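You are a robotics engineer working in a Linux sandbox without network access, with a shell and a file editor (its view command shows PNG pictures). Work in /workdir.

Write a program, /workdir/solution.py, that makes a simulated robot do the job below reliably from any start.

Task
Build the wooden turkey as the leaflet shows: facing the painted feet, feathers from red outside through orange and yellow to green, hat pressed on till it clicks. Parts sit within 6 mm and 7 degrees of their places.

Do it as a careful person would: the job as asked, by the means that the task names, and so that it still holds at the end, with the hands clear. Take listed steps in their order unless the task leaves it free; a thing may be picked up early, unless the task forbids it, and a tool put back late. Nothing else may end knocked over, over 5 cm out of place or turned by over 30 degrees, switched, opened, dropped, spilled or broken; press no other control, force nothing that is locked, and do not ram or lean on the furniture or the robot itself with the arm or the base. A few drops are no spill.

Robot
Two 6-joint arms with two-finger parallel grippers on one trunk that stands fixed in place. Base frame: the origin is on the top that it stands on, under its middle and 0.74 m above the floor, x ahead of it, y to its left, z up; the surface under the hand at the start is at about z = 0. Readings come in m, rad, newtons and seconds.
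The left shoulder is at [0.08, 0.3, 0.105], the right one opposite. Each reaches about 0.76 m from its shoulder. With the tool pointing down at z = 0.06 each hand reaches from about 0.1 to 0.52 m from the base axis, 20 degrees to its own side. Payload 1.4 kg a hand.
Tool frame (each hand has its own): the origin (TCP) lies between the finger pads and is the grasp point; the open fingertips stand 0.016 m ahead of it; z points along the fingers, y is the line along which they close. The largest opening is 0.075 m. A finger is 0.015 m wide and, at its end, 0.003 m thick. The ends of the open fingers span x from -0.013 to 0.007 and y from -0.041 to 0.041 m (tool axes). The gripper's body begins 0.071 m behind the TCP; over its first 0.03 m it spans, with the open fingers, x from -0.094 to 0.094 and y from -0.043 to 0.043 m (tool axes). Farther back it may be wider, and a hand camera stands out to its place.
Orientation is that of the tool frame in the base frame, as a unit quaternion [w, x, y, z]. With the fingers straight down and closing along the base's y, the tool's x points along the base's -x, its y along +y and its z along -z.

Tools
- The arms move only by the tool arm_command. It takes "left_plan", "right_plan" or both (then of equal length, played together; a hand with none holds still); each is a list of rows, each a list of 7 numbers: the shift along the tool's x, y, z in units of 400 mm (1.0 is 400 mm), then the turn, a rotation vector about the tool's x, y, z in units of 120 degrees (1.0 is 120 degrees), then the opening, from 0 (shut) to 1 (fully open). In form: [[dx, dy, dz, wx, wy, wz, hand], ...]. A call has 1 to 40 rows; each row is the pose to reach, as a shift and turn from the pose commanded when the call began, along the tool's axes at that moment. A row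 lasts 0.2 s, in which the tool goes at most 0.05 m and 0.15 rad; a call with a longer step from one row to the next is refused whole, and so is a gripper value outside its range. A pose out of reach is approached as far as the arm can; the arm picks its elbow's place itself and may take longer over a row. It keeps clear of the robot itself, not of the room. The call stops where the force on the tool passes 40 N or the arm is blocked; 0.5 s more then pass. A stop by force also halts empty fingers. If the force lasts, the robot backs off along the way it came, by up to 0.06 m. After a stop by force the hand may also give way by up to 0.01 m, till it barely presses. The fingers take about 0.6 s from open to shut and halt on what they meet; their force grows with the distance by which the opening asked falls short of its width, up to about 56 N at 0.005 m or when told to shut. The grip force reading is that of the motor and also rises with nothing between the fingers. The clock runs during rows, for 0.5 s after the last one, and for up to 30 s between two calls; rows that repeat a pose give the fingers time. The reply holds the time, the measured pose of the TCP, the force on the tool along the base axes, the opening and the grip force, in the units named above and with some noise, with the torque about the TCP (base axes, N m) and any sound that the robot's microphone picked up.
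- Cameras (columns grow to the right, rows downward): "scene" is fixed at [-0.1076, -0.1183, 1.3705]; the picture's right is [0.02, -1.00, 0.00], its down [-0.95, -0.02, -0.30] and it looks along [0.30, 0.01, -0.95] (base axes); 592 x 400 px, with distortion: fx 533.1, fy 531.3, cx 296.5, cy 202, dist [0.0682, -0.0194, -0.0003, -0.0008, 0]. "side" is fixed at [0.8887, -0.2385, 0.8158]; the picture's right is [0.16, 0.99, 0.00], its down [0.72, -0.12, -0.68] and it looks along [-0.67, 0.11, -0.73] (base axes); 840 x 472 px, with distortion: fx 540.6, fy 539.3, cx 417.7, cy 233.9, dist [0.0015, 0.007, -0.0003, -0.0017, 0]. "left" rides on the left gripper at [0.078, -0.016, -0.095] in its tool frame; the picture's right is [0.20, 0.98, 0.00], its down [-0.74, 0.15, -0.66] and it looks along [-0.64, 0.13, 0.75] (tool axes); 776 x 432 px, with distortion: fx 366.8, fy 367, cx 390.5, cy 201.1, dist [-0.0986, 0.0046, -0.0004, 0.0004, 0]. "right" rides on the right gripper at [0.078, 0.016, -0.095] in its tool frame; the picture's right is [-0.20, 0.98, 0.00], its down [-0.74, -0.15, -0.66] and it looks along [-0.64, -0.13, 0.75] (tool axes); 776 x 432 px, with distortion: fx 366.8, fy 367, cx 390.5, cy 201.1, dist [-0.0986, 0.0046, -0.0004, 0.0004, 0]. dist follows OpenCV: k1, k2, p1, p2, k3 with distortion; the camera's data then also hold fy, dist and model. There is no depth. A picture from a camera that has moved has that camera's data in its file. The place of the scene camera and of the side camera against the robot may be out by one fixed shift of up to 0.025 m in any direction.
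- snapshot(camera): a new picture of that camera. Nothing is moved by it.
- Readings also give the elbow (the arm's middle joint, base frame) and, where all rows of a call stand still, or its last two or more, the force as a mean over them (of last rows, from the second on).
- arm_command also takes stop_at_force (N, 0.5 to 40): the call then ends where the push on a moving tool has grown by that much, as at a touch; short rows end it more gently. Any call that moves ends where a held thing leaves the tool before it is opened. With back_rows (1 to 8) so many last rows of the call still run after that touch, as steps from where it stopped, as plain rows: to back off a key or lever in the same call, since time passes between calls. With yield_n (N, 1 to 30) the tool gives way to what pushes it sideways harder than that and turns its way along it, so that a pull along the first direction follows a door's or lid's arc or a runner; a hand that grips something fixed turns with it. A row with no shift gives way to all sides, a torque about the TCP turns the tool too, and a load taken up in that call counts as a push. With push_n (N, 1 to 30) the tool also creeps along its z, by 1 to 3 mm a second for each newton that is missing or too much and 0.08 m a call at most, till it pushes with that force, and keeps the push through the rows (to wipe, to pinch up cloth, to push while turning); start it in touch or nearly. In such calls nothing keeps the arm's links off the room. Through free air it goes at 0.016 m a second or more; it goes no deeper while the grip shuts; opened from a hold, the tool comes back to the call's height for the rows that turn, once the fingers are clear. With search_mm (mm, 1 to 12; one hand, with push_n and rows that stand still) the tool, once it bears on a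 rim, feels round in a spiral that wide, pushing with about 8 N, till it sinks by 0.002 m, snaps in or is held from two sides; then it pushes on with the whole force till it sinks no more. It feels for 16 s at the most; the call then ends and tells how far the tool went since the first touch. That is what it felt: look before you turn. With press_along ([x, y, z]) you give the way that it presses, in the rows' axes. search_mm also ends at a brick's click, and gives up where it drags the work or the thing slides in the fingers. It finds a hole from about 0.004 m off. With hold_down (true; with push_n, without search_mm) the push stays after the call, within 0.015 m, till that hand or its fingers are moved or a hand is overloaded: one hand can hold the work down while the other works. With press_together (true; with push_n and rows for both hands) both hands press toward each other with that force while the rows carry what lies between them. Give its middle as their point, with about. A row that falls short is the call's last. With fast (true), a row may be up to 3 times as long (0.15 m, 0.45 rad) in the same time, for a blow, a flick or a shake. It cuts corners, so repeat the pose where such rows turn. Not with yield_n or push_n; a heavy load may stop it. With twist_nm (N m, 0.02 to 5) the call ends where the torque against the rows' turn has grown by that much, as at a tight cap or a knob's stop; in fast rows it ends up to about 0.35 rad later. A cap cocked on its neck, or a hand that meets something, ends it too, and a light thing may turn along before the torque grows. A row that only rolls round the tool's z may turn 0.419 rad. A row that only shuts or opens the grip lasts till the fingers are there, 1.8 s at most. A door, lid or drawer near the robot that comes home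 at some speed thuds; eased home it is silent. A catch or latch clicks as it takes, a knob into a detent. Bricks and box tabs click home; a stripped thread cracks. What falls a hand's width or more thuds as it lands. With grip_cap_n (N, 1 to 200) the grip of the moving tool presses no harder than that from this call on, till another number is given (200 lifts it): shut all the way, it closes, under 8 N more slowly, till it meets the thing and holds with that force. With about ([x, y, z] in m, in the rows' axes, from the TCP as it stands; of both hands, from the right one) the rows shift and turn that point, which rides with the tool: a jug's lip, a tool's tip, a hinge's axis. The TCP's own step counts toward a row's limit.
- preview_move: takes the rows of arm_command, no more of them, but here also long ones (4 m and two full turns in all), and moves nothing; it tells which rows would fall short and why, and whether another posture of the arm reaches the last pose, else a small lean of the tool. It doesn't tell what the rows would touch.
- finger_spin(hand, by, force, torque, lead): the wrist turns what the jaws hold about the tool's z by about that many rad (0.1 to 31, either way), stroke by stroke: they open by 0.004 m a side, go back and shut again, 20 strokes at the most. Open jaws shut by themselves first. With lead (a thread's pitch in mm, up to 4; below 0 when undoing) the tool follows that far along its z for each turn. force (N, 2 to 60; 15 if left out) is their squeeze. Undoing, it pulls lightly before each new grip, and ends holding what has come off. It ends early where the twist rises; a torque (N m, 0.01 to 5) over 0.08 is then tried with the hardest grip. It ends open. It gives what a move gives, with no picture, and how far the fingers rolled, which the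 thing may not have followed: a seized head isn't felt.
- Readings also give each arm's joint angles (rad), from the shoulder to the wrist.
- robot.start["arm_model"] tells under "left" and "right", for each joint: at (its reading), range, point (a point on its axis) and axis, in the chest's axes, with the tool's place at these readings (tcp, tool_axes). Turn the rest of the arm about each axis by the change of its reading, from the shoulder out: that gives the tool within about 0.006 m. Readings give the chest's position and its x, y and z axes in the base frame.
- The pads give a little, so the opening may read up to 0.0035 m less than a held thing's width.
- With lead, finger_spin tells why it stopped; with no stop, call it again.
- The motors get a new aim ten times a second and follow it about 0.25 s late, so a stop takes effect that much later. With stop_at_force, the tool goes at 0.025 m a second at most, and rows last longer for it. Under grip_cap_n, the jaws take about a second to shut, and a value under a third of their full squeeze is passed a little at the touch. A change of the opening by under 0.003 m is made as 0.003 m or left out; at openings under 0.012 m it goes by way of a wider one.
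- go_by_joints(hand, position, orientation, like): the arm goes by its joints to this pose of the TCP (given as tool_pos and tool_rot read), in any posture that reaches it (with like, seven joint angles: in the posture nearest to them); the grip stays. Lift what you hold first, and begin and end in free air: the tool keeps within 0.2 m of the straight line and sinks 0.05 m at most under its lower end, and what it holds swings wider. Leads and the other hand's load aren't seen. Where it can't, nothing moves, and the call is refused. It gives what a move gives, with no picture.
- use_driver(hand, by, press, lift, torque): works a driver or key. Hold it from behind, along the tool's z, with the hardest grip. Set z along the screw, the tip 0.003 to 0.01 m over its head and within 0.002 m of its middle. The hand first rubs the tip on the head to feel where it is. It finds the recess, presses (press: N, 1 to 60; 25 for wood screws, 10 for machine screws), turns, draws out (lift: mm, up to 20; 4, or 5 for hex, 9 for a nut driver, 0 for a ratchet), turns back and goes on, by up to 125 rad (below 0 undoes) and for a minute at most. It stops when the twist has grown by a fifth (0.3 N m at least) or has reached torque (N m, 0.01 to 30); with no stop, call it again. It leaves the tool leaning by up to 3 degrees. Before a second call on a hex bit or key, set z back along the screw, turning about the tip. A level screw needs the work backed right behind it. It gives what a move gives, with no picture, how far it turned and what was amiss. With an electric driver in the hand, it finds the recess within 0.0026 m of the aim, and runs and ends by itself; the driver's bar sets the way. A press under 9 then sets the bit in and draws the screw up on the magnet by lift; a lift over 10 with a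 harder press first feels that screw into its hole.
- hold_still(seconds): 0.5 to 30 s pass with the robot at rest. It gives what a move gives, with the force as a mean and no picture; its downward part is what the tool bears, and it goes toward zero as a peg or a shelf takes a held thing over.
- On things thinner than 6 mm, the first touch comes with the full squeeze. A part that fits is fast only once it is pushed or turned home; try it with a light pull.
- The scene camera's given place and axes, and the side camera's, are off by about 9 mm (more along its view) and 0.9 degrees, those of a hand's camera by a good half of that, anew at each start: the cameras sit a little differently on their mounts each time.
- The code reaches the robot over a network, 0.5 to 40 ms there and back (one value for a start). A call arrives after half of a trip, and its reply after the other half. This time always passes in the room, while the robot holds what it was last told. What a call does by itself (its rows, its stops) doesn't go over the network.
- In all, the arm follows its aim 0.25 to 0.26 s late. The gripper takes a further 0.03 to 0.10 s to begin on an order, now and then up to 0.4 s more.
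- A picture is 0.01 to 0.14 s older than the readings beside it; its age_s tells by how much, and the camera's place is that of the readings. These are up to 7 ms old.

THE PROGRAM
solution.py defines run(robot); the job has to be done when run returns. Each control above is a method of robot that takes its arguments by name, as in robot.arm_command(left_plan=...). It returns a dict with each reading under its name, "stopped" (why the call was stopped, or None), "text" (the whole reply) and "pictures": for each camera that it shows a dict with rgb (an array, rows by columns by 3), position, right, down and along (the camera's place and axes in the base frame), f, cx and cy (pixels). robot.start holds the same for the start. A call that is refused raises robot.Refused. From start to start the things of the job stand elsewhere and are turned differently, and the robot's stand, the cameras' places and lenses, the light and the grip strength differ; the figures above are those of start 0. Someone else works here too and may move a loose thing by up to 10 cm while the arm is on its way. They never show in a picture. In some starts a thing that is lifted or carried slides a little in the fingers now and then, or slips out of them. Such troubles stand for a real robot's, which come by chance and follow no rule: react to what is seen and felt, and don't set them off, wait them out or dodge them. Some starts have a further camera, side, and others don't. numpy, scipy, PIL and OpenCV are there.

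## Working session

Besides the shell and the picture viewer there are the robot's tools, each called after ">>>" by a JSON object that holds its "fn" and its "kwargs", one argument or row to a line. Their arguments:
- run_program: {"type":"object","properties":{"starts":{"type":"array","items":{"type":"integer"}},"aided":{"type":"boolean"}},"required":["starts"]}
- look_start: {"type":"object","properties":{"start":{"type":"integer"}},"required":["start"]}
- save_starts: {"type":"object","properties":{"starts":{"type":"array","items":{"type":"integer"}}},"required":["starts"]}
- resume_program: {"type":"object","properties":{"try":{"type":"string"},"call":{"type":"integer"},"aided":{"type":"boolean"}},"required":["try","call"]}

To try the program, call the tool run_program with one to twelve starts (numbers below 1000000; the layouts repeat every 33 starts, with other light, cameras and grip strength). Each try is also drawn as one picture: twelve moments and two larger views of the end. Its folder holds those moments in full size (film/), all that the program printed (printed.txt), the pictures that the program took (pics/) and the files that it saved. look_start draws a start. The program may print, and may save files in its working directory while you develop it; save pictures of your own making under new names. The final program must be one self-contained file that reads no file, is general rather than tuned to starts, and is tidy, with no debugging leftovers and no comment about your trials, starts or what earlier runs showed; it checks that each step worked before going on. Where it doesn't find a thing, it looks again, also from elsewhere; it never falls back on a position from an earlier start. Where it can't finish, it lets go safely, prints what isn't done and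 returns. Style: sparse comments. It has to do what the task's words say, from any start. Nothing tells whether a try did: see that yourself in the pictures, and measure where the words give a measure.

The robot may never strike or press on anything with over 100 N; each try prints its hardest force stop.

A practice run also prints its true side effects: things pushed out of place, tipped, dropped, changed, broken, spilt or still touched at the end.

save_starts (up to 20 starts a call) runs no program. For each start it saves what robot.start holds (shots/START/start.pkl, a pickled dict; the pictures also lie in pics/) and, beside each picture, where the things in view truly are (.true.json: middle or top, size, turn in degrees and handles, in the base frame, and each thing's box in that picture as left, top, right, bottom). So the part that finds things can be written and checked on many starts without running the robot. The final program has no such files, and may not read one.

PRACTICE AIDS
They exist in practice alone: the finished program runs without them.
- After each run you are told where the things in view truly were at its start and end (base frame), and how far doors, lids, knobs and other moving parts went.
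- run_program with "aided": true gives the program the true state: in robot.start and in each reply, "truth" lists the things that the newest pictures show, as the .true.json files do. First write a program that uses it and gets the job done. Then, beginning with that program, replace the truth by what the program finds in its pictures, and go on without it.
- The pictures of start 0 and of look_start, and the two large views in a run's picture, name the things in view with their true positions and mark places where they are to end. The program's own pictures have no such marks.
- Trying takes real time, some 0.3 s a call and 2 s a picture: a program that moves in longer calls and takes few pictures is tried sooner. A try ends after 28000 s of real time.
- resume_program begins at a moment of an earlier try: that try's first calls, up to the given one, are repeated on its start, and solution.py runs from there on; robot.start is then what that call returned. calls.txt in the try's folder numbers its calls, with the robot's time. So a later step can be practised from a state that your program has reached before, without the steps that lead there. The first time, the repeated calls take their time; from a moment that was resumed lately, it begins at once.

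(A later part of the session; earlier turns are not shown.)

View /workdir/dev/a.png

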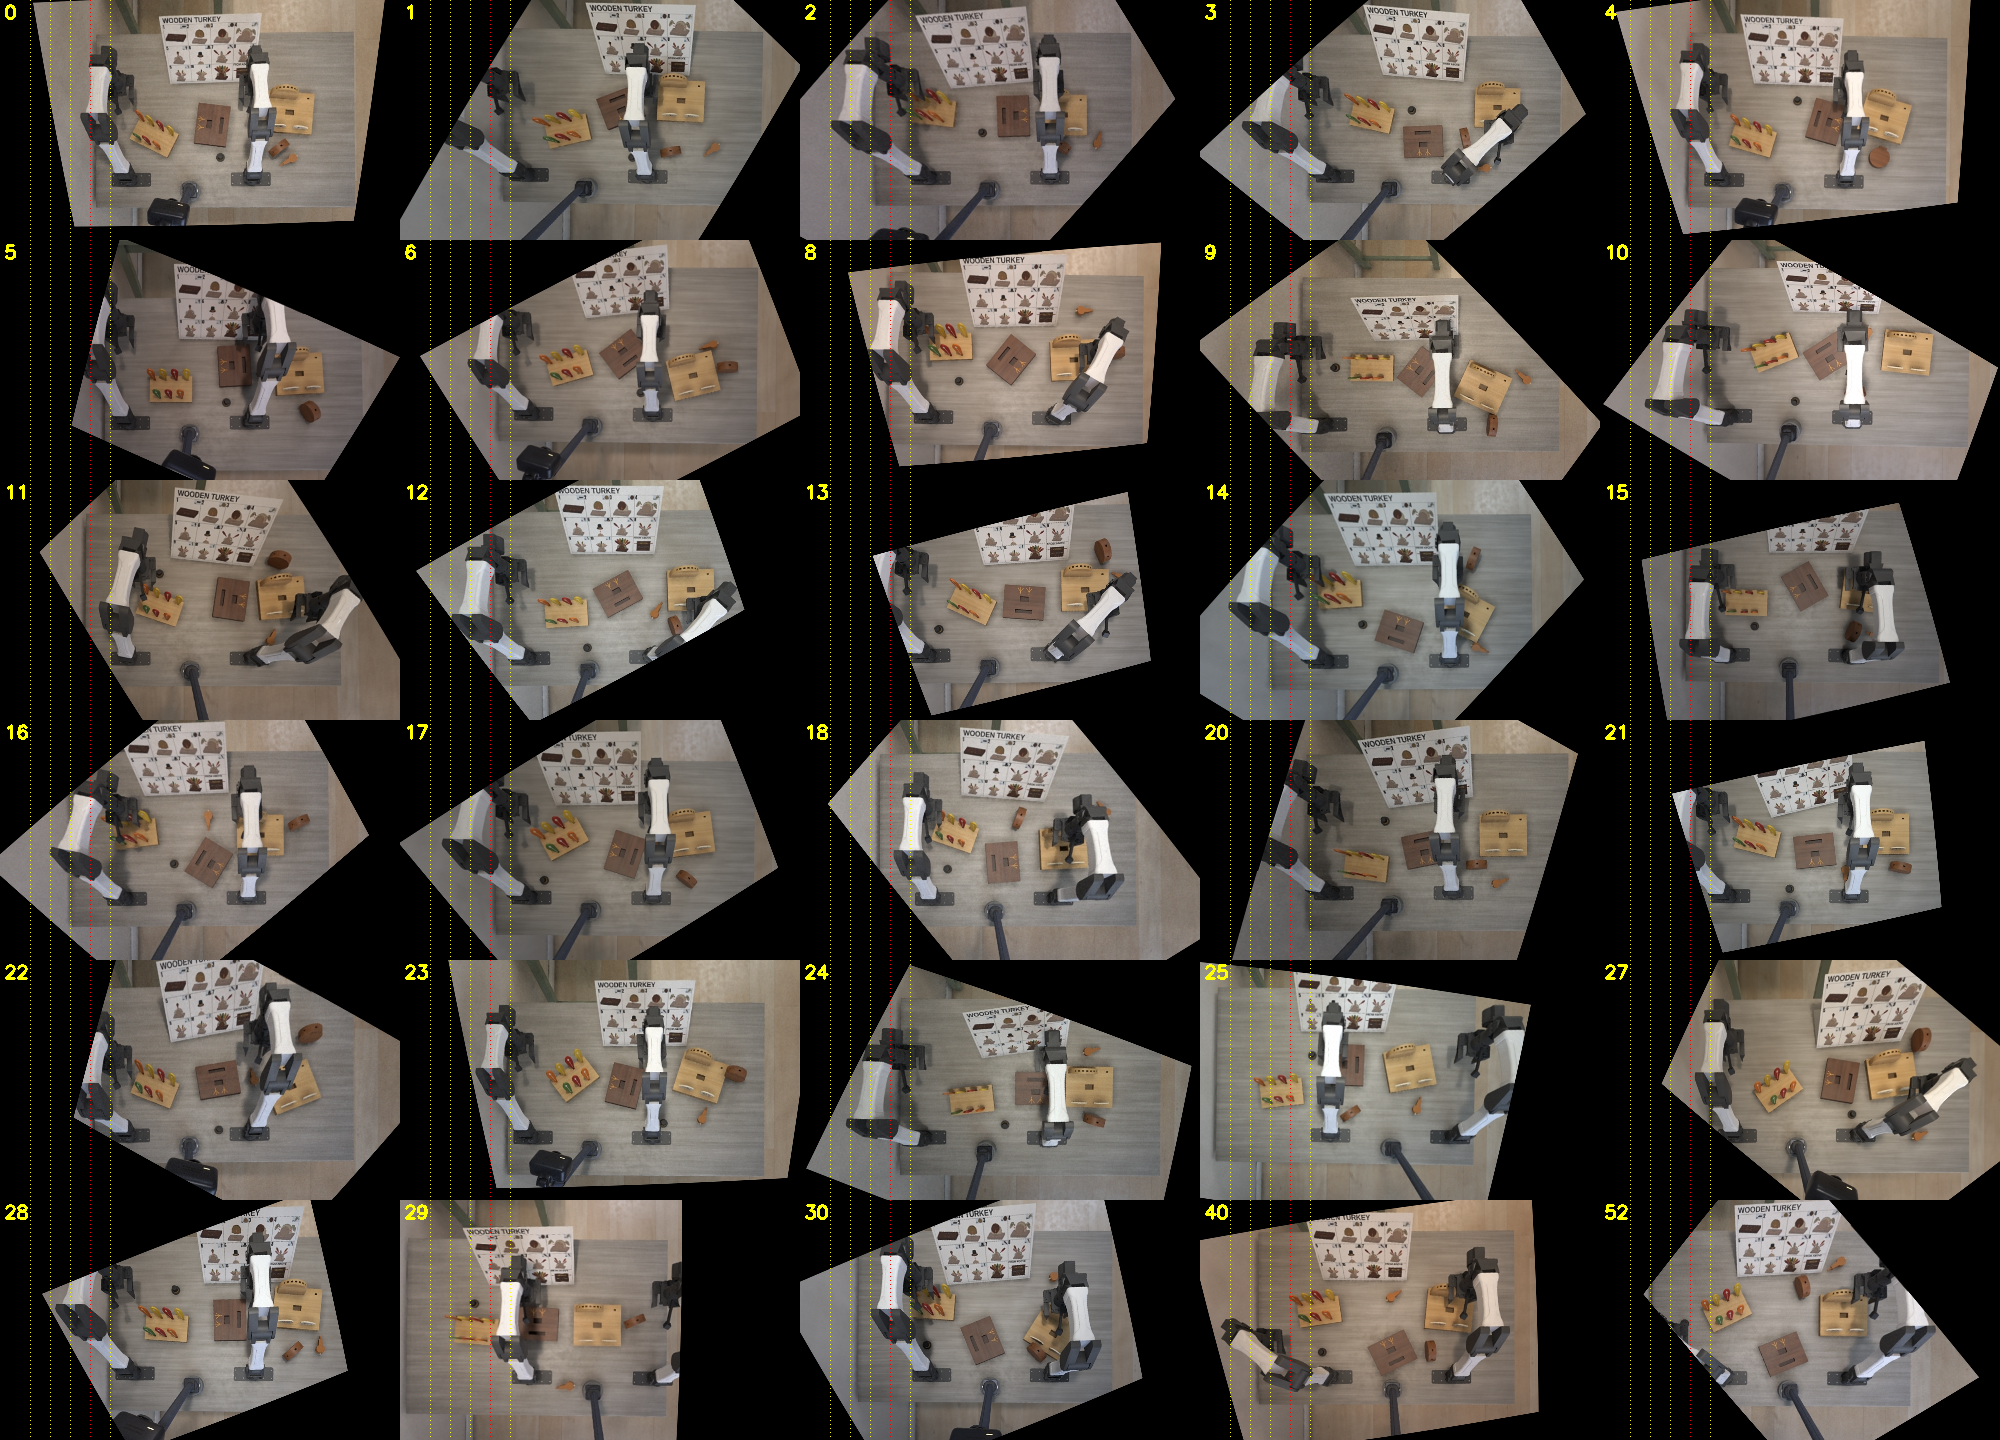

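```bash
cd /workdir; ls; ls src dev; cat src/a_base.py
```

```text
dev
pics
runs
shots
solution.py
src
start0
dev:
005_start16.png
005_start4.png
F.pkl
G.pkl
M.pkl
P.pkl
__pycache__
a.png
b.png
ba.py
c.png
cal_009_start0_left.pkl
cal_009_start0_right.pkl
cal_009_start5_left.pkl
cal_009_start5_right.pkl
cams.pkl
cams2.pkl
d.png
ex.py
fit.py
g1.py
g2.py
k0.py
k1.py
k2.py
k3.py
k4.py
k5.py
k6.py
m0.png
m1.png
m2.png
mont.py
o_00516_0.png
o_00516_1.png
o_00516_10.png
o_00516_11.png
o_00516_12.png
o_00516_13.png
o_00516_14.png
o_00516_15.png
o_00516_16.png
o_00516_17.png
o_00516_18.png
o_00516_19.png
o_00516_2.png
o_00516_20.png
o_00516_21.png
o_00516_22.png
o_00516_23.png
o_00516_24.png
o_00516_25.png
o_00516_26.png
o_00516_27.png
o_00516_3.png
o_00516_4.png
o_00516_5.png
o_00516_6.png
o_00516_7.png
o_00516_8.png
o_00516_9.png
o_0054_0.png
o_0054_1.png
o_0054_2.png
o_0054_3.png
o_0054_4.png
o_0054_5.png
o_0054_6.png
o_0054_7.png
o_0054_8.png
o_0054_9.png
o_00716_11.png
o_00716_12.png
o_00716_13.png
o_00716_14.png
o_00716_15.png
o_00716_17.png
o_00716_19.png
o_00716_20.png
o_00716_21.png
o_00716_22.png
o_00716_23.png
o_00716_5.png
o_00716_6.png
o_00716_7.png
o_00716_9.png
pkit.py
s1.py
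t1.py
t2.py
t3.py
t4.py
t5.py
tr.py
tr_.py

src:
__pycache__
a_base.py
b_shapes.py
c_kit.py
d_vision.py
import math

import cv2
import numpy as np
from scipy.spatial.transform import Rotation

X, Y, Z = np.eye(3)
HANDS = ("left", "right")
rad = math.radians


# ---------------------------------------------------------------- rigid motions

def unit(v):
    v = np.asarray(v, float)
    return v / (np.linalg.norm(v, axis=-1, keepdims=True) + 1e-12)


def rot(w):
    return cv2.Rodrigues(np.asarray(w, float))[0]


def rotvec(R):
    return Rotation.from_matrix(R).as_rotvec()


def pose(p=(0, 0, 0), R=None):
    T = np.eye(4)
    T[:3, 3] = p
    if R is not None:
        T[:3, :3] = R
    return T


def turn(axis, angle):
    return pose(R=rot(np.asarray(axis) * angle))


def inv(T):
    out = np.zeros_like(T)
    Rt = np.swapaxes(T[..., :3, :3], -1, -2)
    out[..., :3, :3] = Rt
    out[..., :3, 3] = -(Rt @ T[..., :3, 3:])[..., 0]
    out[..., 3, 3] = 1
    return out


def apply(T, p):
    return np.asarray(p) @ T[:3, :3].T + T[:3, 3]


def step(v):
    """Pose from a shift and a rotation vector."""
    return pose(v[:3], rot(v[3:]))


def unstep(T):
    return np.concatenate([T[:3, 3], rotvec(T[:3, :3])])


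def gap(A, B):
    """Distance and angle between two poses."""
    c = (np.trace(A[:3, :3].T @ B[:3, :3]) - 1) / 2
    return float(np.linalg.norm(A[:3, 3] - B[:3, 3])), math.acos(min(1.0, max(-1.0, c)))


def blend(A, B, s):
    d = rotvec(A[:3, :3].T @ B[:3, :3])
    return pose(A[:3, 3] + s * (B[:3, 3] - A[:3, 3]), A[:3, :3] @ rot(d * s))


def shifted(T, d):
    out = T.copy()
    out[..., :3, 3] += d
    return out


def frame(p, z, y):
    """Pose at p with the given z axis and its y axis as near to y as can be."""
    z = unit(z)
    x = unit(np.cross(y, z))
    return pose(p, np.column_stack([x, np.cross(z, x), z]))


def skew(v):
    S = np.zeros(v.shape[:-1] + (3, 3))
    S[..., 0, 1], S[..., 0, 2], S[..., 1, 2] = -v[..., 2], v[..., 1], -v[..., 0]
    return S - np.swapaxes(S, -1, -2)


# ---------------------------------------------------------------- arm kinematics

FOOT = {"left": np.array([0.06, 0.3, 0.105]), "right": np.array([0.06, -0.3, 0.105])}
LINKS = np.array([[0, 0, 0], [0.02, 0, 0], [0, 0, 0.264], [-0.06, 0, 0.245], [0, 0, 0.074], [0, 0, 0]])
AXES = (2, 1, 1, 1, 0, 2)
TCP = np.array([0.044, 0, 0.1663])
FOREARM = math.hypot(0.06, 0.245)
CRANK = math.atan2(0.06, 0.245)
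Q_LOW = np.array([-2.55, -1.535, 0.035, -1.535, -1.535, -2.059])
Q_HIGH = np.array([2.55, 2.059, 3.054, 1.535, 1.535, 2.059])
Q_SIGN = {"left": np.array([-1, 1, 1, 1, -1, -1]), "right": np.ones(6)}
Q_ZERO = np.array([0, 0, 0, 0, math.pi / 2, 0])
CAMERA_AT = {"left": np.array([0.078, -0.016, -0.095]), "right": np.array([0.078, 0.016, -0.095])}


def joints_of(hand, reading):
    return (np.delete(np.asarray(reading, float), 2) - Q_ZERO) * Q_SIGN[hand]


def link_frames(hand, q):
    """Frames of the six links and the tool, for joint angles of shape (..., 6)."""
    q = np.asarray(q, float)
    out = np.zeros(q.shape[:-1] + (7, 4, 4))
    T = np.broadcast_to(pose(FOOT[hand]), q.shape[:-1] + (4, 4))
    for i, a in enumerate(AXES):
        L = np.zeros(q.shape[:-1] + (4, 4))
        b, c = (a + 1) % 3, (a + 2) % 3
        co, si = np.cos(q[..., i]), np.sin(q[..., i])
        L[..., a, a] = L[..., 3, 3] = 1
        L[..., b, b] = L[..., c, c] = co
        L[..., c, b], L[..., b, c] = si, -si
        L[..., :3, 3] = LINKS[i]
        T = T @ L
        out[..., i, :, :] = T
    out[..., 6, :, :] = T @ pose(TCP)
    return out


def forward(hand, q):
    return link_frames(hand, q)[..., 6, :, :]


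def inverse(hand, T):
    """Joint angles for tool poses (..., 4, 4), and their room to the joints' ends (below 0: out of reach)."""
    R = T[..., :3, :3]
    w = T[..., :3, 3] - R @ TCP - FOOT[hand]
    q0 = np.arctan2(w[..., 1], w[..., 0])
    c, s = np.cos(q0), np.sin(q0)
    zr, zn = R[..., 0, 2] * c + R[..., 1, 2] * s, -R[..., 0, 2] * s + R[..., 1, 2] * c
    pitch = np.arctan2(zr, R[..., 2, 2])
    pitch = np.where(pitch < -1.0, pitch + 2 * math.pi, pitch)
    q4 = -np.arcsin(np.clip(zn, -1, 1))
    across = np.stack([np.cos(pitch) * c, np.cos(pitch) * s, -np.sin(pitch)], -1)
    q5 = np.arctan2(-(R[..., :, 1] * across).sum(-1), (R[..., :, 0] * across).sum(-1))
    r = np.hypot(w[..., 0], w[..., 1]) - LINKS[1, 0] - LINKS[4, 2] * np.sin(pitch)
    h = w[..., 2] - LINKS[4, 2] * np.cos(pitch)
    upper = LINKS[2, 2]
    ce = (r * r + h * h - upper ** 2 - FOREARM ** 2) / (2 * upper * FOREARM)
    bend = np.arccos(np.clip(ce, -1, 1))
    q1 = np.arctan2(r, h) - np.arctan2(FOREARM * np.sin(bend), upper + FOREARM * np.cos(bend))
    q2 = bend + CRANK
    q = np.stack([q0, q1, q2, pitch - q1 - q2, q4, q5], -1)
    room = np.minimum(q - Q_LOW, Q_HIGH - q).min(-1)
    room = np.minimum(room, np.where(ce > 1, 1 - ce - 0.2, 0.5 * (bend - 0.4)))
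    return q, np.minimum(room, 4 * (np.hypot(w[..., 0], w[..., 1]) - 0.06))
```

```bash
cd /workdir; cat src/b_shapes.py; cat src/d_vision.py; cat src/c_kit.py
```

```text
from a_base import *
from scipy.spatial import ConvexHull

# ---------------------------------------------------------------- shapes

PAINTS = ("grey", "black", "stand", "pine", "body", "head", "wing", "red", "orange", "yellow", "green")
SHARP, SMOOTH, MARK = range(3)


class Solid:
    """A convex piece of a thing."""

    def __init__(self, points, paint):
        hull = ConvexHull(points)
        self.corners = np.asarray(points, float)[hull.vertices]
        _, first, face = np.unique(hull.equations.round(5) + 0.0, axis=0, return_index=True, return_inverse=True)
        self.normals, self.offsets = hull.equations[first, :3], hull.equations[first, 3]
        self.paint = PAINTS.index(paint)
        self.middle = (self.corners.min(0) + self.corners.max(0)) / 2
        self.radius = np.linalg.norm(self.corners - self.middle, axis=1).max()
        self.edges = []
        for i, (simplex, others) in enumerate(zip(hull.simplices, hull.neighbors)):
            for k, j in enumerate(others):
                if j > i and face[i] != face[j]:
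                    a, b = hull.points[np.delete(simplex, k)]
                    self.edges.append((a, b, face[i], face[j]))

    def across(self, face, a, b):
        """The way from the edge a-b over the given face to its far side."""
        on = self.corners[np.abs(self.corners @ self.normals[face] + self.offsets[face]) < 2e-5]
        side = np.cross(self.normals[face], unit(b - a))
        reach = (on - a) @ side
        return side * reach[np.abs(reach).argmax()]


class Shape:
    """Convex solids with sample points on the edges that a camera can see."""

    def __init__(self):
        self.solids, self.rows = [], []

    def edge(self, a, b, n1, n2, w1, w2, kind, paint, tone=0):
        length = np.linalg.norm(b - a)
        count = max(1, round(length / 0.001))
        for s in (np.arange(count) + 0.5) / count:
            self.rows.append(np.concatenate([a + s * (b - a), (b - a) / count, n1, n2, w1, w2, [kind, paint, tone]]))

    def add(self, points, paint, seen=True):
        solid = Solid(np.asarray(points, float) / 1000, paint)
        self.solids.append(solid)
        for a, b, f1, f2 in solid.edges if seen else ():
            n1, n2 = solid.normals[f1], solid.normals[f2]
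            self.edge(a, b, n1, n2, solid.across(f1, a, b), solid.across(f2, a, b),
                      SHARP if n1 @ n2 < 0.5 else SMOOTH, solid.paint)
        return self

    def mark(self, T, outline, paint, tone, width=None):
        """A darker (tone -1) or lighter (+1) patch in the x-y plane of T."""
        points = apply(T, np.column_stack([np.asarray(outline) / 1000, np.zeros(len(outline))]))
        for a, b in zip(points, np.roll(points, -1, 0)):
            side = np.cross(T[:3, 2], unit(b - a))
            reach = (points - a) @ side
            reach = reach[np.abs(reach).argmax()]
            inward = side * (reach if width is None else math.copysign(width / 1000, reach))
            self.edge(a, b, T[:3, 2], T[:3, 2], inward, inward, MARK, PAINTS.index(paint), tone)
        return self

    def done(self):
        rows = np.array(self.rows).reshape(-1, 21)
        self.points, self.tangent, self.n1, self.n2, self.w1, self.w2 = np.split(rows[:, :18], 6, axis=1)
        self.kind, self.paint, self.tone = rows[:, 18:].astype(int).T
        self.rank = np.arange(len(rows)) * 0.6180339887 % 1
        self.corners = np.concatenate([s.corners for s in self.solids])
        self.middle = (self.corners.min(0) + self.corners.max(0)) / 2
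        self.half = (self.corners.max(0) - self.corners.min(0)) / 2
        del self.rows
        return self


def box(x, y, z):
    return [(a, b, c) for a in x for b in y for c in z]


def plate(outline, thickness):
    return [(x, y, z) for x, z in outline for y in (-thickness / 2, thickness / 2)]


def mirrored(half):
    return list(half) + [(-x, z) for x, z in half[::-1] if x]


def arc(radius, height, start, end, count):
    return [(radius * math.sin(a), height + radius * math.cos(a)) for a in np.radians(np.linspace(start, end, count))]


def drum(*rings, count=32):
    turns = np.linspace(0, 2 * math.pi, count, endpoint=False)
    return [(r * math.cos(a), r * math.sin(a), z) for r, z in rings for a in turns]


def tenon(width, depth, length, chamfer):
    w, d = width / 2, depth / 2
    return box((-w, w), (-d, d), (0, chamfer - length)) + box((chamfer - w, w - chamfer), (chamfer - d, d - chamfer), [-length])


def oblong(width, depth):
    return mirrored([(width / 2, -depth / 2), (width / 2, depth / 2)])


def stroke(a, b, width_a, width_b):
    a, b = np.array(a, float), np.array(b, float)
    n = unit([a[1] - b[1], b[0] - a[0]]) / 2
    return [a + n * width_a, b + n * width_b, b - n * width_b, a - n * width_a]


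def at(x, y, z, lean=0):
    """A frame at a place in mm, leaning by so many degrees toward +x."""
    return pose(np.array([x, y, z]) / 1000, rot(Y * rad(lean)))


def face(y):
    """The frame of a plate's face: its x and y are the plate's x and z."""
    return pose([0, y / 1000, 0], np.column_stack([X, Z, Y * np.sign(y)]))
from b_shapes import *

# ---------------------------------------------------------------- pictures

# Per paint: log(R/G), log(G/B) against the table's grey, spread along and across that colour, log brightness, its spread.
COLOURS = np.array([
    [0.00, 0.00, 0.09, 0.04, -0.1, 0.6],
    [-0.04, -0.08, 0.09, 0.06, -1.0, 0.35],
    [0.27, 0.10, 0.10, 0.05, -0.5, 0.5],
    [0.18, 0.45, 0.11, 0.05, 0.0, 0.5],
    [0.45, 0.33, 0.13, 0.07, -0.5, 0.5],
    [0.42, 0.50, 0.13, 0.07, -0.1, 0.5],
    [0.00, 0.12, 0.08, 0.04, 0.2, 0.4],
    [0.95, -0.12, 0.25, 0.12, -0.5, 0.5],
    [0.58, 0.75, 0.20, 0.09, -0.1, 0.5],
    [0.10, 1.00, 0.25, 0.08, -0.1, 0.5],
    [-0.30, 0.42, 0.12, 0.10, -0.4, 0.5]])
LIGHT = len(PAINTS)


def colour_table():
    u, v, light = np.meshgrid(np.linspace(-0.8, 1.8, 105), np.linspace(-0.6, 2.0, 105), np.linspace(-2, 1, 16), indexing="ij")
    odds = []
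    for cu, cv, along, across, level, spread in COLOURS:
        d = unit([cu, cv]) if math.hypot(cu, cv) > 0.15 else unit([0.6, 0.8])
        a, b = (u - cu) * d[0] + (v - cv) * d[1], (v - cv) * d[0] - (u - cu) * d[1]
        odds.append((1 + ((a / along) ** 2 + (b / across) ** 2 + ((light - level) / spread) ** 2) / 6) ** -4.5)
    odds = np.array(odds).reshape(len(COLOURS), -1)
    return (odds / (0.35 * odds.sum(0) + 0.65 * odds.max(0) + 0.002)).astype(np.float32)


COLOUR_TABLE = colour_table()


class View:
    """One picture, with its lens and maps of how well each pixel fits each paint."""

    def __init__(self, name, picture, balance):
        self.name = name
        self.rgb = picture["rgb"].astype(np.float32)
        self.height, self.width = self.rgb.shape[:2]
        self.f = np.array([picture["f"], picture.get("fy", picture["f"])])
        self.centre = np.array([picture["cx"], picture["cy"]])
        self.dist = np.asarray(picture.get("dist", np.zeros(5)), float)
        axes = np.column_stack([picture["right"], picture["down"], picture["along"]])
        self.given = pose(picture["position"], Rotation.from_matrix(axes).as_matrix())
        log = np.log(cv2.GaussianBlur(self.rgb, (0, 0), 0.7) + 10)
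        u, v, light = log[..., 0] - log[..., 1], log[..., 1] - log[..., 2], log.mean(-1)
        plain = ((np.hypot(u - 0.05, v - 0.05) < 0.17) & (light > 4.3))[::4, ::4]
        if plain.sum() > 200:
            balance += plain.mean() * np.array([np.median(m[::4, ::4][plain]) for m in (u, v, light)] + [1])
        u0, v0, light0 = balance[:3] / balance[3]
        cells = [np.clip(np.rint((m - low) / size), 0, top).astype(np.int32)
                 for m, low, size, top in ((u, u0 - 0.8, 0.025, 104), (v, v0 - 0.6, 0.025, 104), (light, light0 - 2, 0.2, 15))]
        self.cell = (cells[0] * 105 + cells[1]) * 16 + cells[2]
        self.light = light
        self.cache = {}

    def layer(self, index, blur=0):
        if (index, blur) not in self.cache:
            if blur:
                self.cache[index, blur] = cv2.GaussianBlur(self.layer(index), (0, 0), blur)
            else:
                self.cache[index, blur] = self.light * 2.5 if index == LIGHT else COLOUR_TABLE[index][self.cell]
        return self.cache[index, blur]

    def bend(self, xy):
        k1, k2, p1, p2, k3 = self.dist
        x, y = xy[..., 0], xy[..., 1]
        r2 = np.minimum(x * x + y * y, 2.5)
        g = 1 + r2 * (k1 + r2 * (k2 + r2 * k3))
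        return np.stack([x * g + 2 * p1 * x * y + p2 * (r2 + 2 * x * x), y * g + 2 * p2 * x * y + p1 * (r2 + 2 * y * y)], -1)

    def pixel(self, points):
        return self.bend(points[..., :2] / np.maximum(points[..., 2:], 1e-3)) * self.f + self.centre

    def ray(self, pixels):
        goal = (np.asarray(pixels, float) - self.centre) / self.f
        xy = goal.copy()
        for _ in range(14):
            xy += goal - self.bend(xy)
        return np.concatenate([xy, np.ones(xy.shape[:-1] + (1,))], -1)

    def inside(self, pixels, border=3):
        return ((pixels >= border) & (pixels <= [self.width - 1 - border, self.height - 1 - border])).all(-1)

    @staticmethod
    def read(image, pixels):
        flat = pixels.reshape(len(pixels), -1, 2).astype(np.float32)
        out = cv2.remap(image, flat, None, cv2.INTER_LINEAR, borderMode=cv2.BORDER_REPLICATE)
        return out.reshape(pixels.shape[:-1] + image.shape[2:])


def cast(rays, scene):
    """For rays from the camera (z = 1): depth and paint of the first solid hit. scene lists (shape, pose in the camera)."""
    depth, paint = np.full(len(rays), np.inf), np.full(len(rays), -1)
    dirs = unit(rays)
    for shape, T in scene:
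        for solid in shape.solids:
            c = T[:3, :3] @ solid.middle + T[:3, 3]
            near = np.flatnonzero(c @ c - np.maximum(dirs @ c, 0) ** 2 < solid.radius ** 2)
            if not len(near):
                continue
            normals = solid.normals @ T[:3, :3].T
            slope = rays[near] @ normals.T
            t = (normals @ T[:3, 3] - solid.offsets) / np.where(np.abs(slope) < 1e-9, 1e-9, slope)
            enter = np.where(slope < 0, t, -np.inf).max(1)
            hit = (enter < np.where(slope >= 0, t, np.inf).min(1)) & (enter > 0) & (enter < depth[near])
            depth[near[hit]], paint[near[hit]] = enter[hit], solid.paint
    return depth, paint


class Outline:
    """The edge samples of one shape that a view should show."""

    def __init__(self, view, shape, T, scene, spacing=4.0, margin=0):
        self.view, self.shape = view, shape
        eye = inv(T)[:3, 3]
        sight = unit(eye - shape.points)
        front1, front2 = (shape.n1 * sight).sum(1), (shape.n2 * sight).sum(1)
        rim = (front1 > 0) != (front2 > 0)
        P = apply(T, shape.points)
        px = view.pixel(P)
        along = view.pixel(P + shape.tangent @ T[:3, :3].T) - px
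        keep = rim | ((front1 > 0) & (shape.kind == SHARP)) | ((front1 > 0.2) & (shape.kind == MARK))
        keep &= (P[:, 2] > 0.02) & view.inside(px, 3 - margin) & (shape.rank * spacing < np.linalg.norm(along, axis=1))
        i = np.flatnonzero(keep)
        P, px, rim, kind = P[i], px[i], rim[i], shape.kind[i]
        normal = unit(along[i][:, ::-1] * [1, -1])
        w1, w2 = (((view.pixel(P + w[i] @ T[:3, :3].T) - px) * normal).sum(1) for w in (shape.w1, shape.w2))
        normal *= np.where(np.where(front1[i] > front2[i], w1, w2) > 0, -1, 1)[:, None]
        wide = np.minimum(np.abs(w1), np.abs(w2))
        keep = rim | (wide > np.where(kind == MARK, 2.0, 3.5))
        slack = 0.0015 + 4 * P[:, 2] / view.f[0]
        own = cast(P / P[:, 2:], scene)[0]
        depth, behind = cast(view.ray(np.concatenate([px + 2.5 * normal, px - 2.5 * normal])), scene)
        outer, inner = depth.reshape(2, -1)
        keep &= (own > P[:, 2] - 0.0006) & (outer > P[:, 2] - 2 * slack) & (inner > P[:, 2] - 3 * slack)
        same = behind[:len(i)] == shape.paint[i]
        keep &= ~(same & (kind != MARK) & (np.abs(outer - P[:, 2]) < slack) & (rim | (wide < 5)))
        i = i[keep]
        self.index, self.points, self.tangent = i, shape.points[i], unit(shape.tangent[i])
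        self.normal, self.wide = normal[keep], np.where(kind == MARK, wide, 99)[keep]
        self.vague = (kind != MARK)[keep] & (same | ~rim)[keep]
        self.layer = np.where(self.vague | (kind[keep] == MARK), LIGHT, shape.paint[i])
        self.sign = np.where(kind[keep] == MARK, shape.tone[i], 1)
        self.weight = np.where(self.vague, 0.3, 1.0)

    def __len__(self):
        return len(self.index)

    def pixels(self, T):
        return self.view.pixel(apply(T, self.points))

    def contrast(self, pixels, reach, blur=0, rows=slice(None)):
        """How much each sample's two sides differ as they should, for pixels of shape (samples, ..., 2)."""
        out = np.zeros(pixels.shape[:-1], np.float32)
        layers, lift = self.layer[rows], (-1,) + (1,) * (pixels.ndim - 2)
        offset = (self.normal[rows] * reach).reshape(lift + (2,))
        for layer in np.unique(layers):
            k = layers == layer
            image = self.view.layer(layer, blur)
            out[k] = self.view.read(image, pixels[k] - offset[k]) - self.view.read(image, pixels[k] + offset[k])
        out = np.where(self.vague[rows].reshape(lift), np.abs(out), out * self.sign[rows].reshape(lift))
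        return np.clip(out, -0.5, 1) * self.view.inside(pixels, 1)

    def measure(self, T, spread):
        """Find each sample's edge along its normal. Keeps the rays of what was found, and a weight for each."""
        view = self.view
        reach = int(2 * spread + 3)
        steps = np.arange(-reach, reach + 0.1, 0.5)
        px = self.pixels(T)
        line = px[:, None] + steps[:, None] * self.normal[:, None]
        side = (self.normal[:, ::-1] * [1, -1])[:, None]
        rgb = sum(view.read(view.rgb, line + s * side) for s in (-2, -1, 0, 1, 2)) / 5
        rgb = cv2.blur(rgb, (2, 1), anchor=(0, 0))
        slope = rgb[:, 2:-1] - rgb[:, :-3]
        mean = cv2.blur(rgb, (13, 1))[:, 1:-2]
        shade = (slope * unit(mean)).sum(-1)
        strength = np.sqrt(np.maximum(3 * (slope ** 2).sum(-1) - 2.5 * shade ** 2, 0))
        steps, line = steps[1:-2] + 0.25, line[:, 1:-2] + 0.25 * self.normal[:, None]
        peak = np.zeros(strength.shape, bool)
        peak[:, 1:-1] = (strength[:, 1:-1] >= strength[:, :-2]) & (strength[:, 1:-1] > strength[:, 2:])
        crisp = np.minimum(strength / (0.1 * mean.mean(-1) + 3), 1.5)
        quality = peak * crisp * np.clip(0.1 + 1.5 * self.contrast(line, 1.8), 0, 1)
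        best = np.clip((quality * np.exp(-0.5 * (steps / spread) ** 2)).argmax(1), 1, len(steps) - 2)
        k = np.arange(len(best))
        a, b, c = (strength[k, best + d] for d in (-1, 0, 1))
        shift = steps[best] + 0.5 * np.clip((a - c) / (2 * (a - 2 * b + c) - 1e-6), -0.5, 0.5)
        self.found = view.ray(px + shift[:, None] * self.normal)
        self.quality = np.clip((quality[k, best] - 0.1) * 2, 0, 1) * view.inside(px)

    def residuals(self, T):
        """Distances in pixels from the found edges, and their derivatives by a step of T in the shape's own axes."""
        P, R = apply(T, self.points), T[:3, :3]
        plane = np.cross(P, self.tangent @ R.T)
        plane /= np.linalg.norm(plane[:, :2], axis=1, keepdims=True) + 1e-12
        plane *= np.sign((plane[:, :2] * self.normal).sum(1))[:, None] * self.view.f[0]
        pull = plane @ R / P[:, 2:]
        return (plane * self.found).sum(1), np.hstack([pull, np.cross(self.points, pull)])

    def motion(self, T):
        """Derivatives of the samples' pixels by a step of T, shape (samples, 2, 6)."""
        base = self.pixels(T)
        return np.stack([(self.pixels(T @ step(d)) - base) / 1e-5 for d in np.eye(6) * 1e-5], -1)

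    def support(self, T):
        """The share of the samples that lie on an edge of the right kind."""
        self.measure(T, 1.2)
        near = (np.abs(self.residuals(T)[0]) < 1.2) & (self.quality > 0.2)
        return float((near * self.weight).sum() / (self.weight.sum() + 1e-9))


def search(outlines, poses, modes, rng, width=1.0):
    """Best fit of outlines whose poses vary together: modes[k] turns a standard normal vector into a step of poses[k]."""
    total = sum(len(o) for o in outlines)
    rows = [np.flatnonzero(rng.random(len(o)) < max(260 / total, 30 / len(o))) for o in outlines]
    base = [o.pixels(T)[r] for o, T, r in zip(outlines, poses, rows)]
    flow = [o.motion(T)[r] @ m for o, T, r, m in zip(outlines, poses, rows, modes)]
    across = np.concatenate([(f * o.normal[r][:, :, None]).sum(1) for o, r, f in zip(outlines, rows, flow)])
    _, sizes, axes = np.linalg.svd(across / math.sqrt(len(across)), full_matrices=False)
    count = min(int((sizes * width > 0.7).sum()), 8)
    if count == 0:
        return np.zeros(across.shape[1])
    sizes, axes = sizes[:count], axes[:count]
    flow = [(f @ axes.T).astype(np.float32) for f in flow]
    weight = sum(o.weight[r].sum() for o, r in zip(outlines, rows))
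    crowd = rng.normal(size=(700, count)) * 1.3 * width
    crowd[0] = 0
    for reach in (12, 8, 5, 3.5, 2.5, 1.8, 1.8):
        if reach > max(2.0, sizes[0] * width):
            continue
        score = -0.004 * (crowd ** 2).sum(1) / width ** 2
        for o, r, b, f in zip(outlines, rows, base, flow):
            if len(r):
                px = b[:, None] + np.swapaxes(f @ crowd.T.astype(np.float32), 1, 2)
                score += o.weight[r] @ o.contrast(px, reach, round(reach / 2) if reach > 2 else 0, r) / weight
        best = crowd[np.argsort(-score)[:24]]
        jitter = np.minimum(0.6 * reach / sizes, 0.7 * width) * rng.uniform(0.2, 1.2, (480, 1))
        crowd = np.concatenate([best, best[rng.integers(0, 24, 480) ** 2 // 24] + rng.normal(size=(480, count)) * jitter])
    return crowd[0] @ axes
from b_shapes import *

G = dict(
    slot_t_y=38, slot_t_w=82, slot_t_d=16, slot_b_y=-20, slot_b_w=42, slot_b_d=26,
    tail_r=65, tail_c=35, tail_w=65, tail_a=19, tail_sw=11, tail_sd=8,
    body_r=50, body_c=42, body_tw=40, body_td=24, body_a=60, body_sw=11, body_sd=8, body_hw=11, body_hd=9,
)
def kit(g=G):
    S={}
    s=Shape().add(box((-100,100),(-80,80),(0,26)),'stand')
    S['stand']=s.done()
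    S['rack']=Shape().add(box((-115,115),(-100,100),(0,26)),'pine').done()
    S['quiver']=Shape().add(box((-105,105),(-65,65),(0,22)),'pine').done()
    S['tail']=Shape().add(plate([(65,0),(-65,0)]+arc(65,35,-90,90,41),24),'pine').done()
    a=math.degrees(math.acos(-42/50))
    S['body']=Shape().add(plate(arc(50,42,-a,a,61),36),'body').add(tenon(40,24,14,1),'body').done()
    S['hat']=Shape().add(drum((22,0),(22,3)),'black').add(drum((14,3),(12,30)),'black').done()
    S['head']=Shape().add(plate(arc(21,55,0,350,36),16),'head').add(plate(mirrored([(8,0),(12,45)]),16),'head').add(tenon(10,8,18,1),'head').done()
    S['wing']=Shape().add(plate([(-37,10),(-28,2),(0,2),(38,18),(0,33),(-28,30),(-37,20)],6),'wing').done()
    S['feather']=Shape().add(plate(mirrored([(5,0),(16,80),(16,100),(6,124)]),6),'orange').add(tenon(10,6,18,1),'orange').done()
    return S
```

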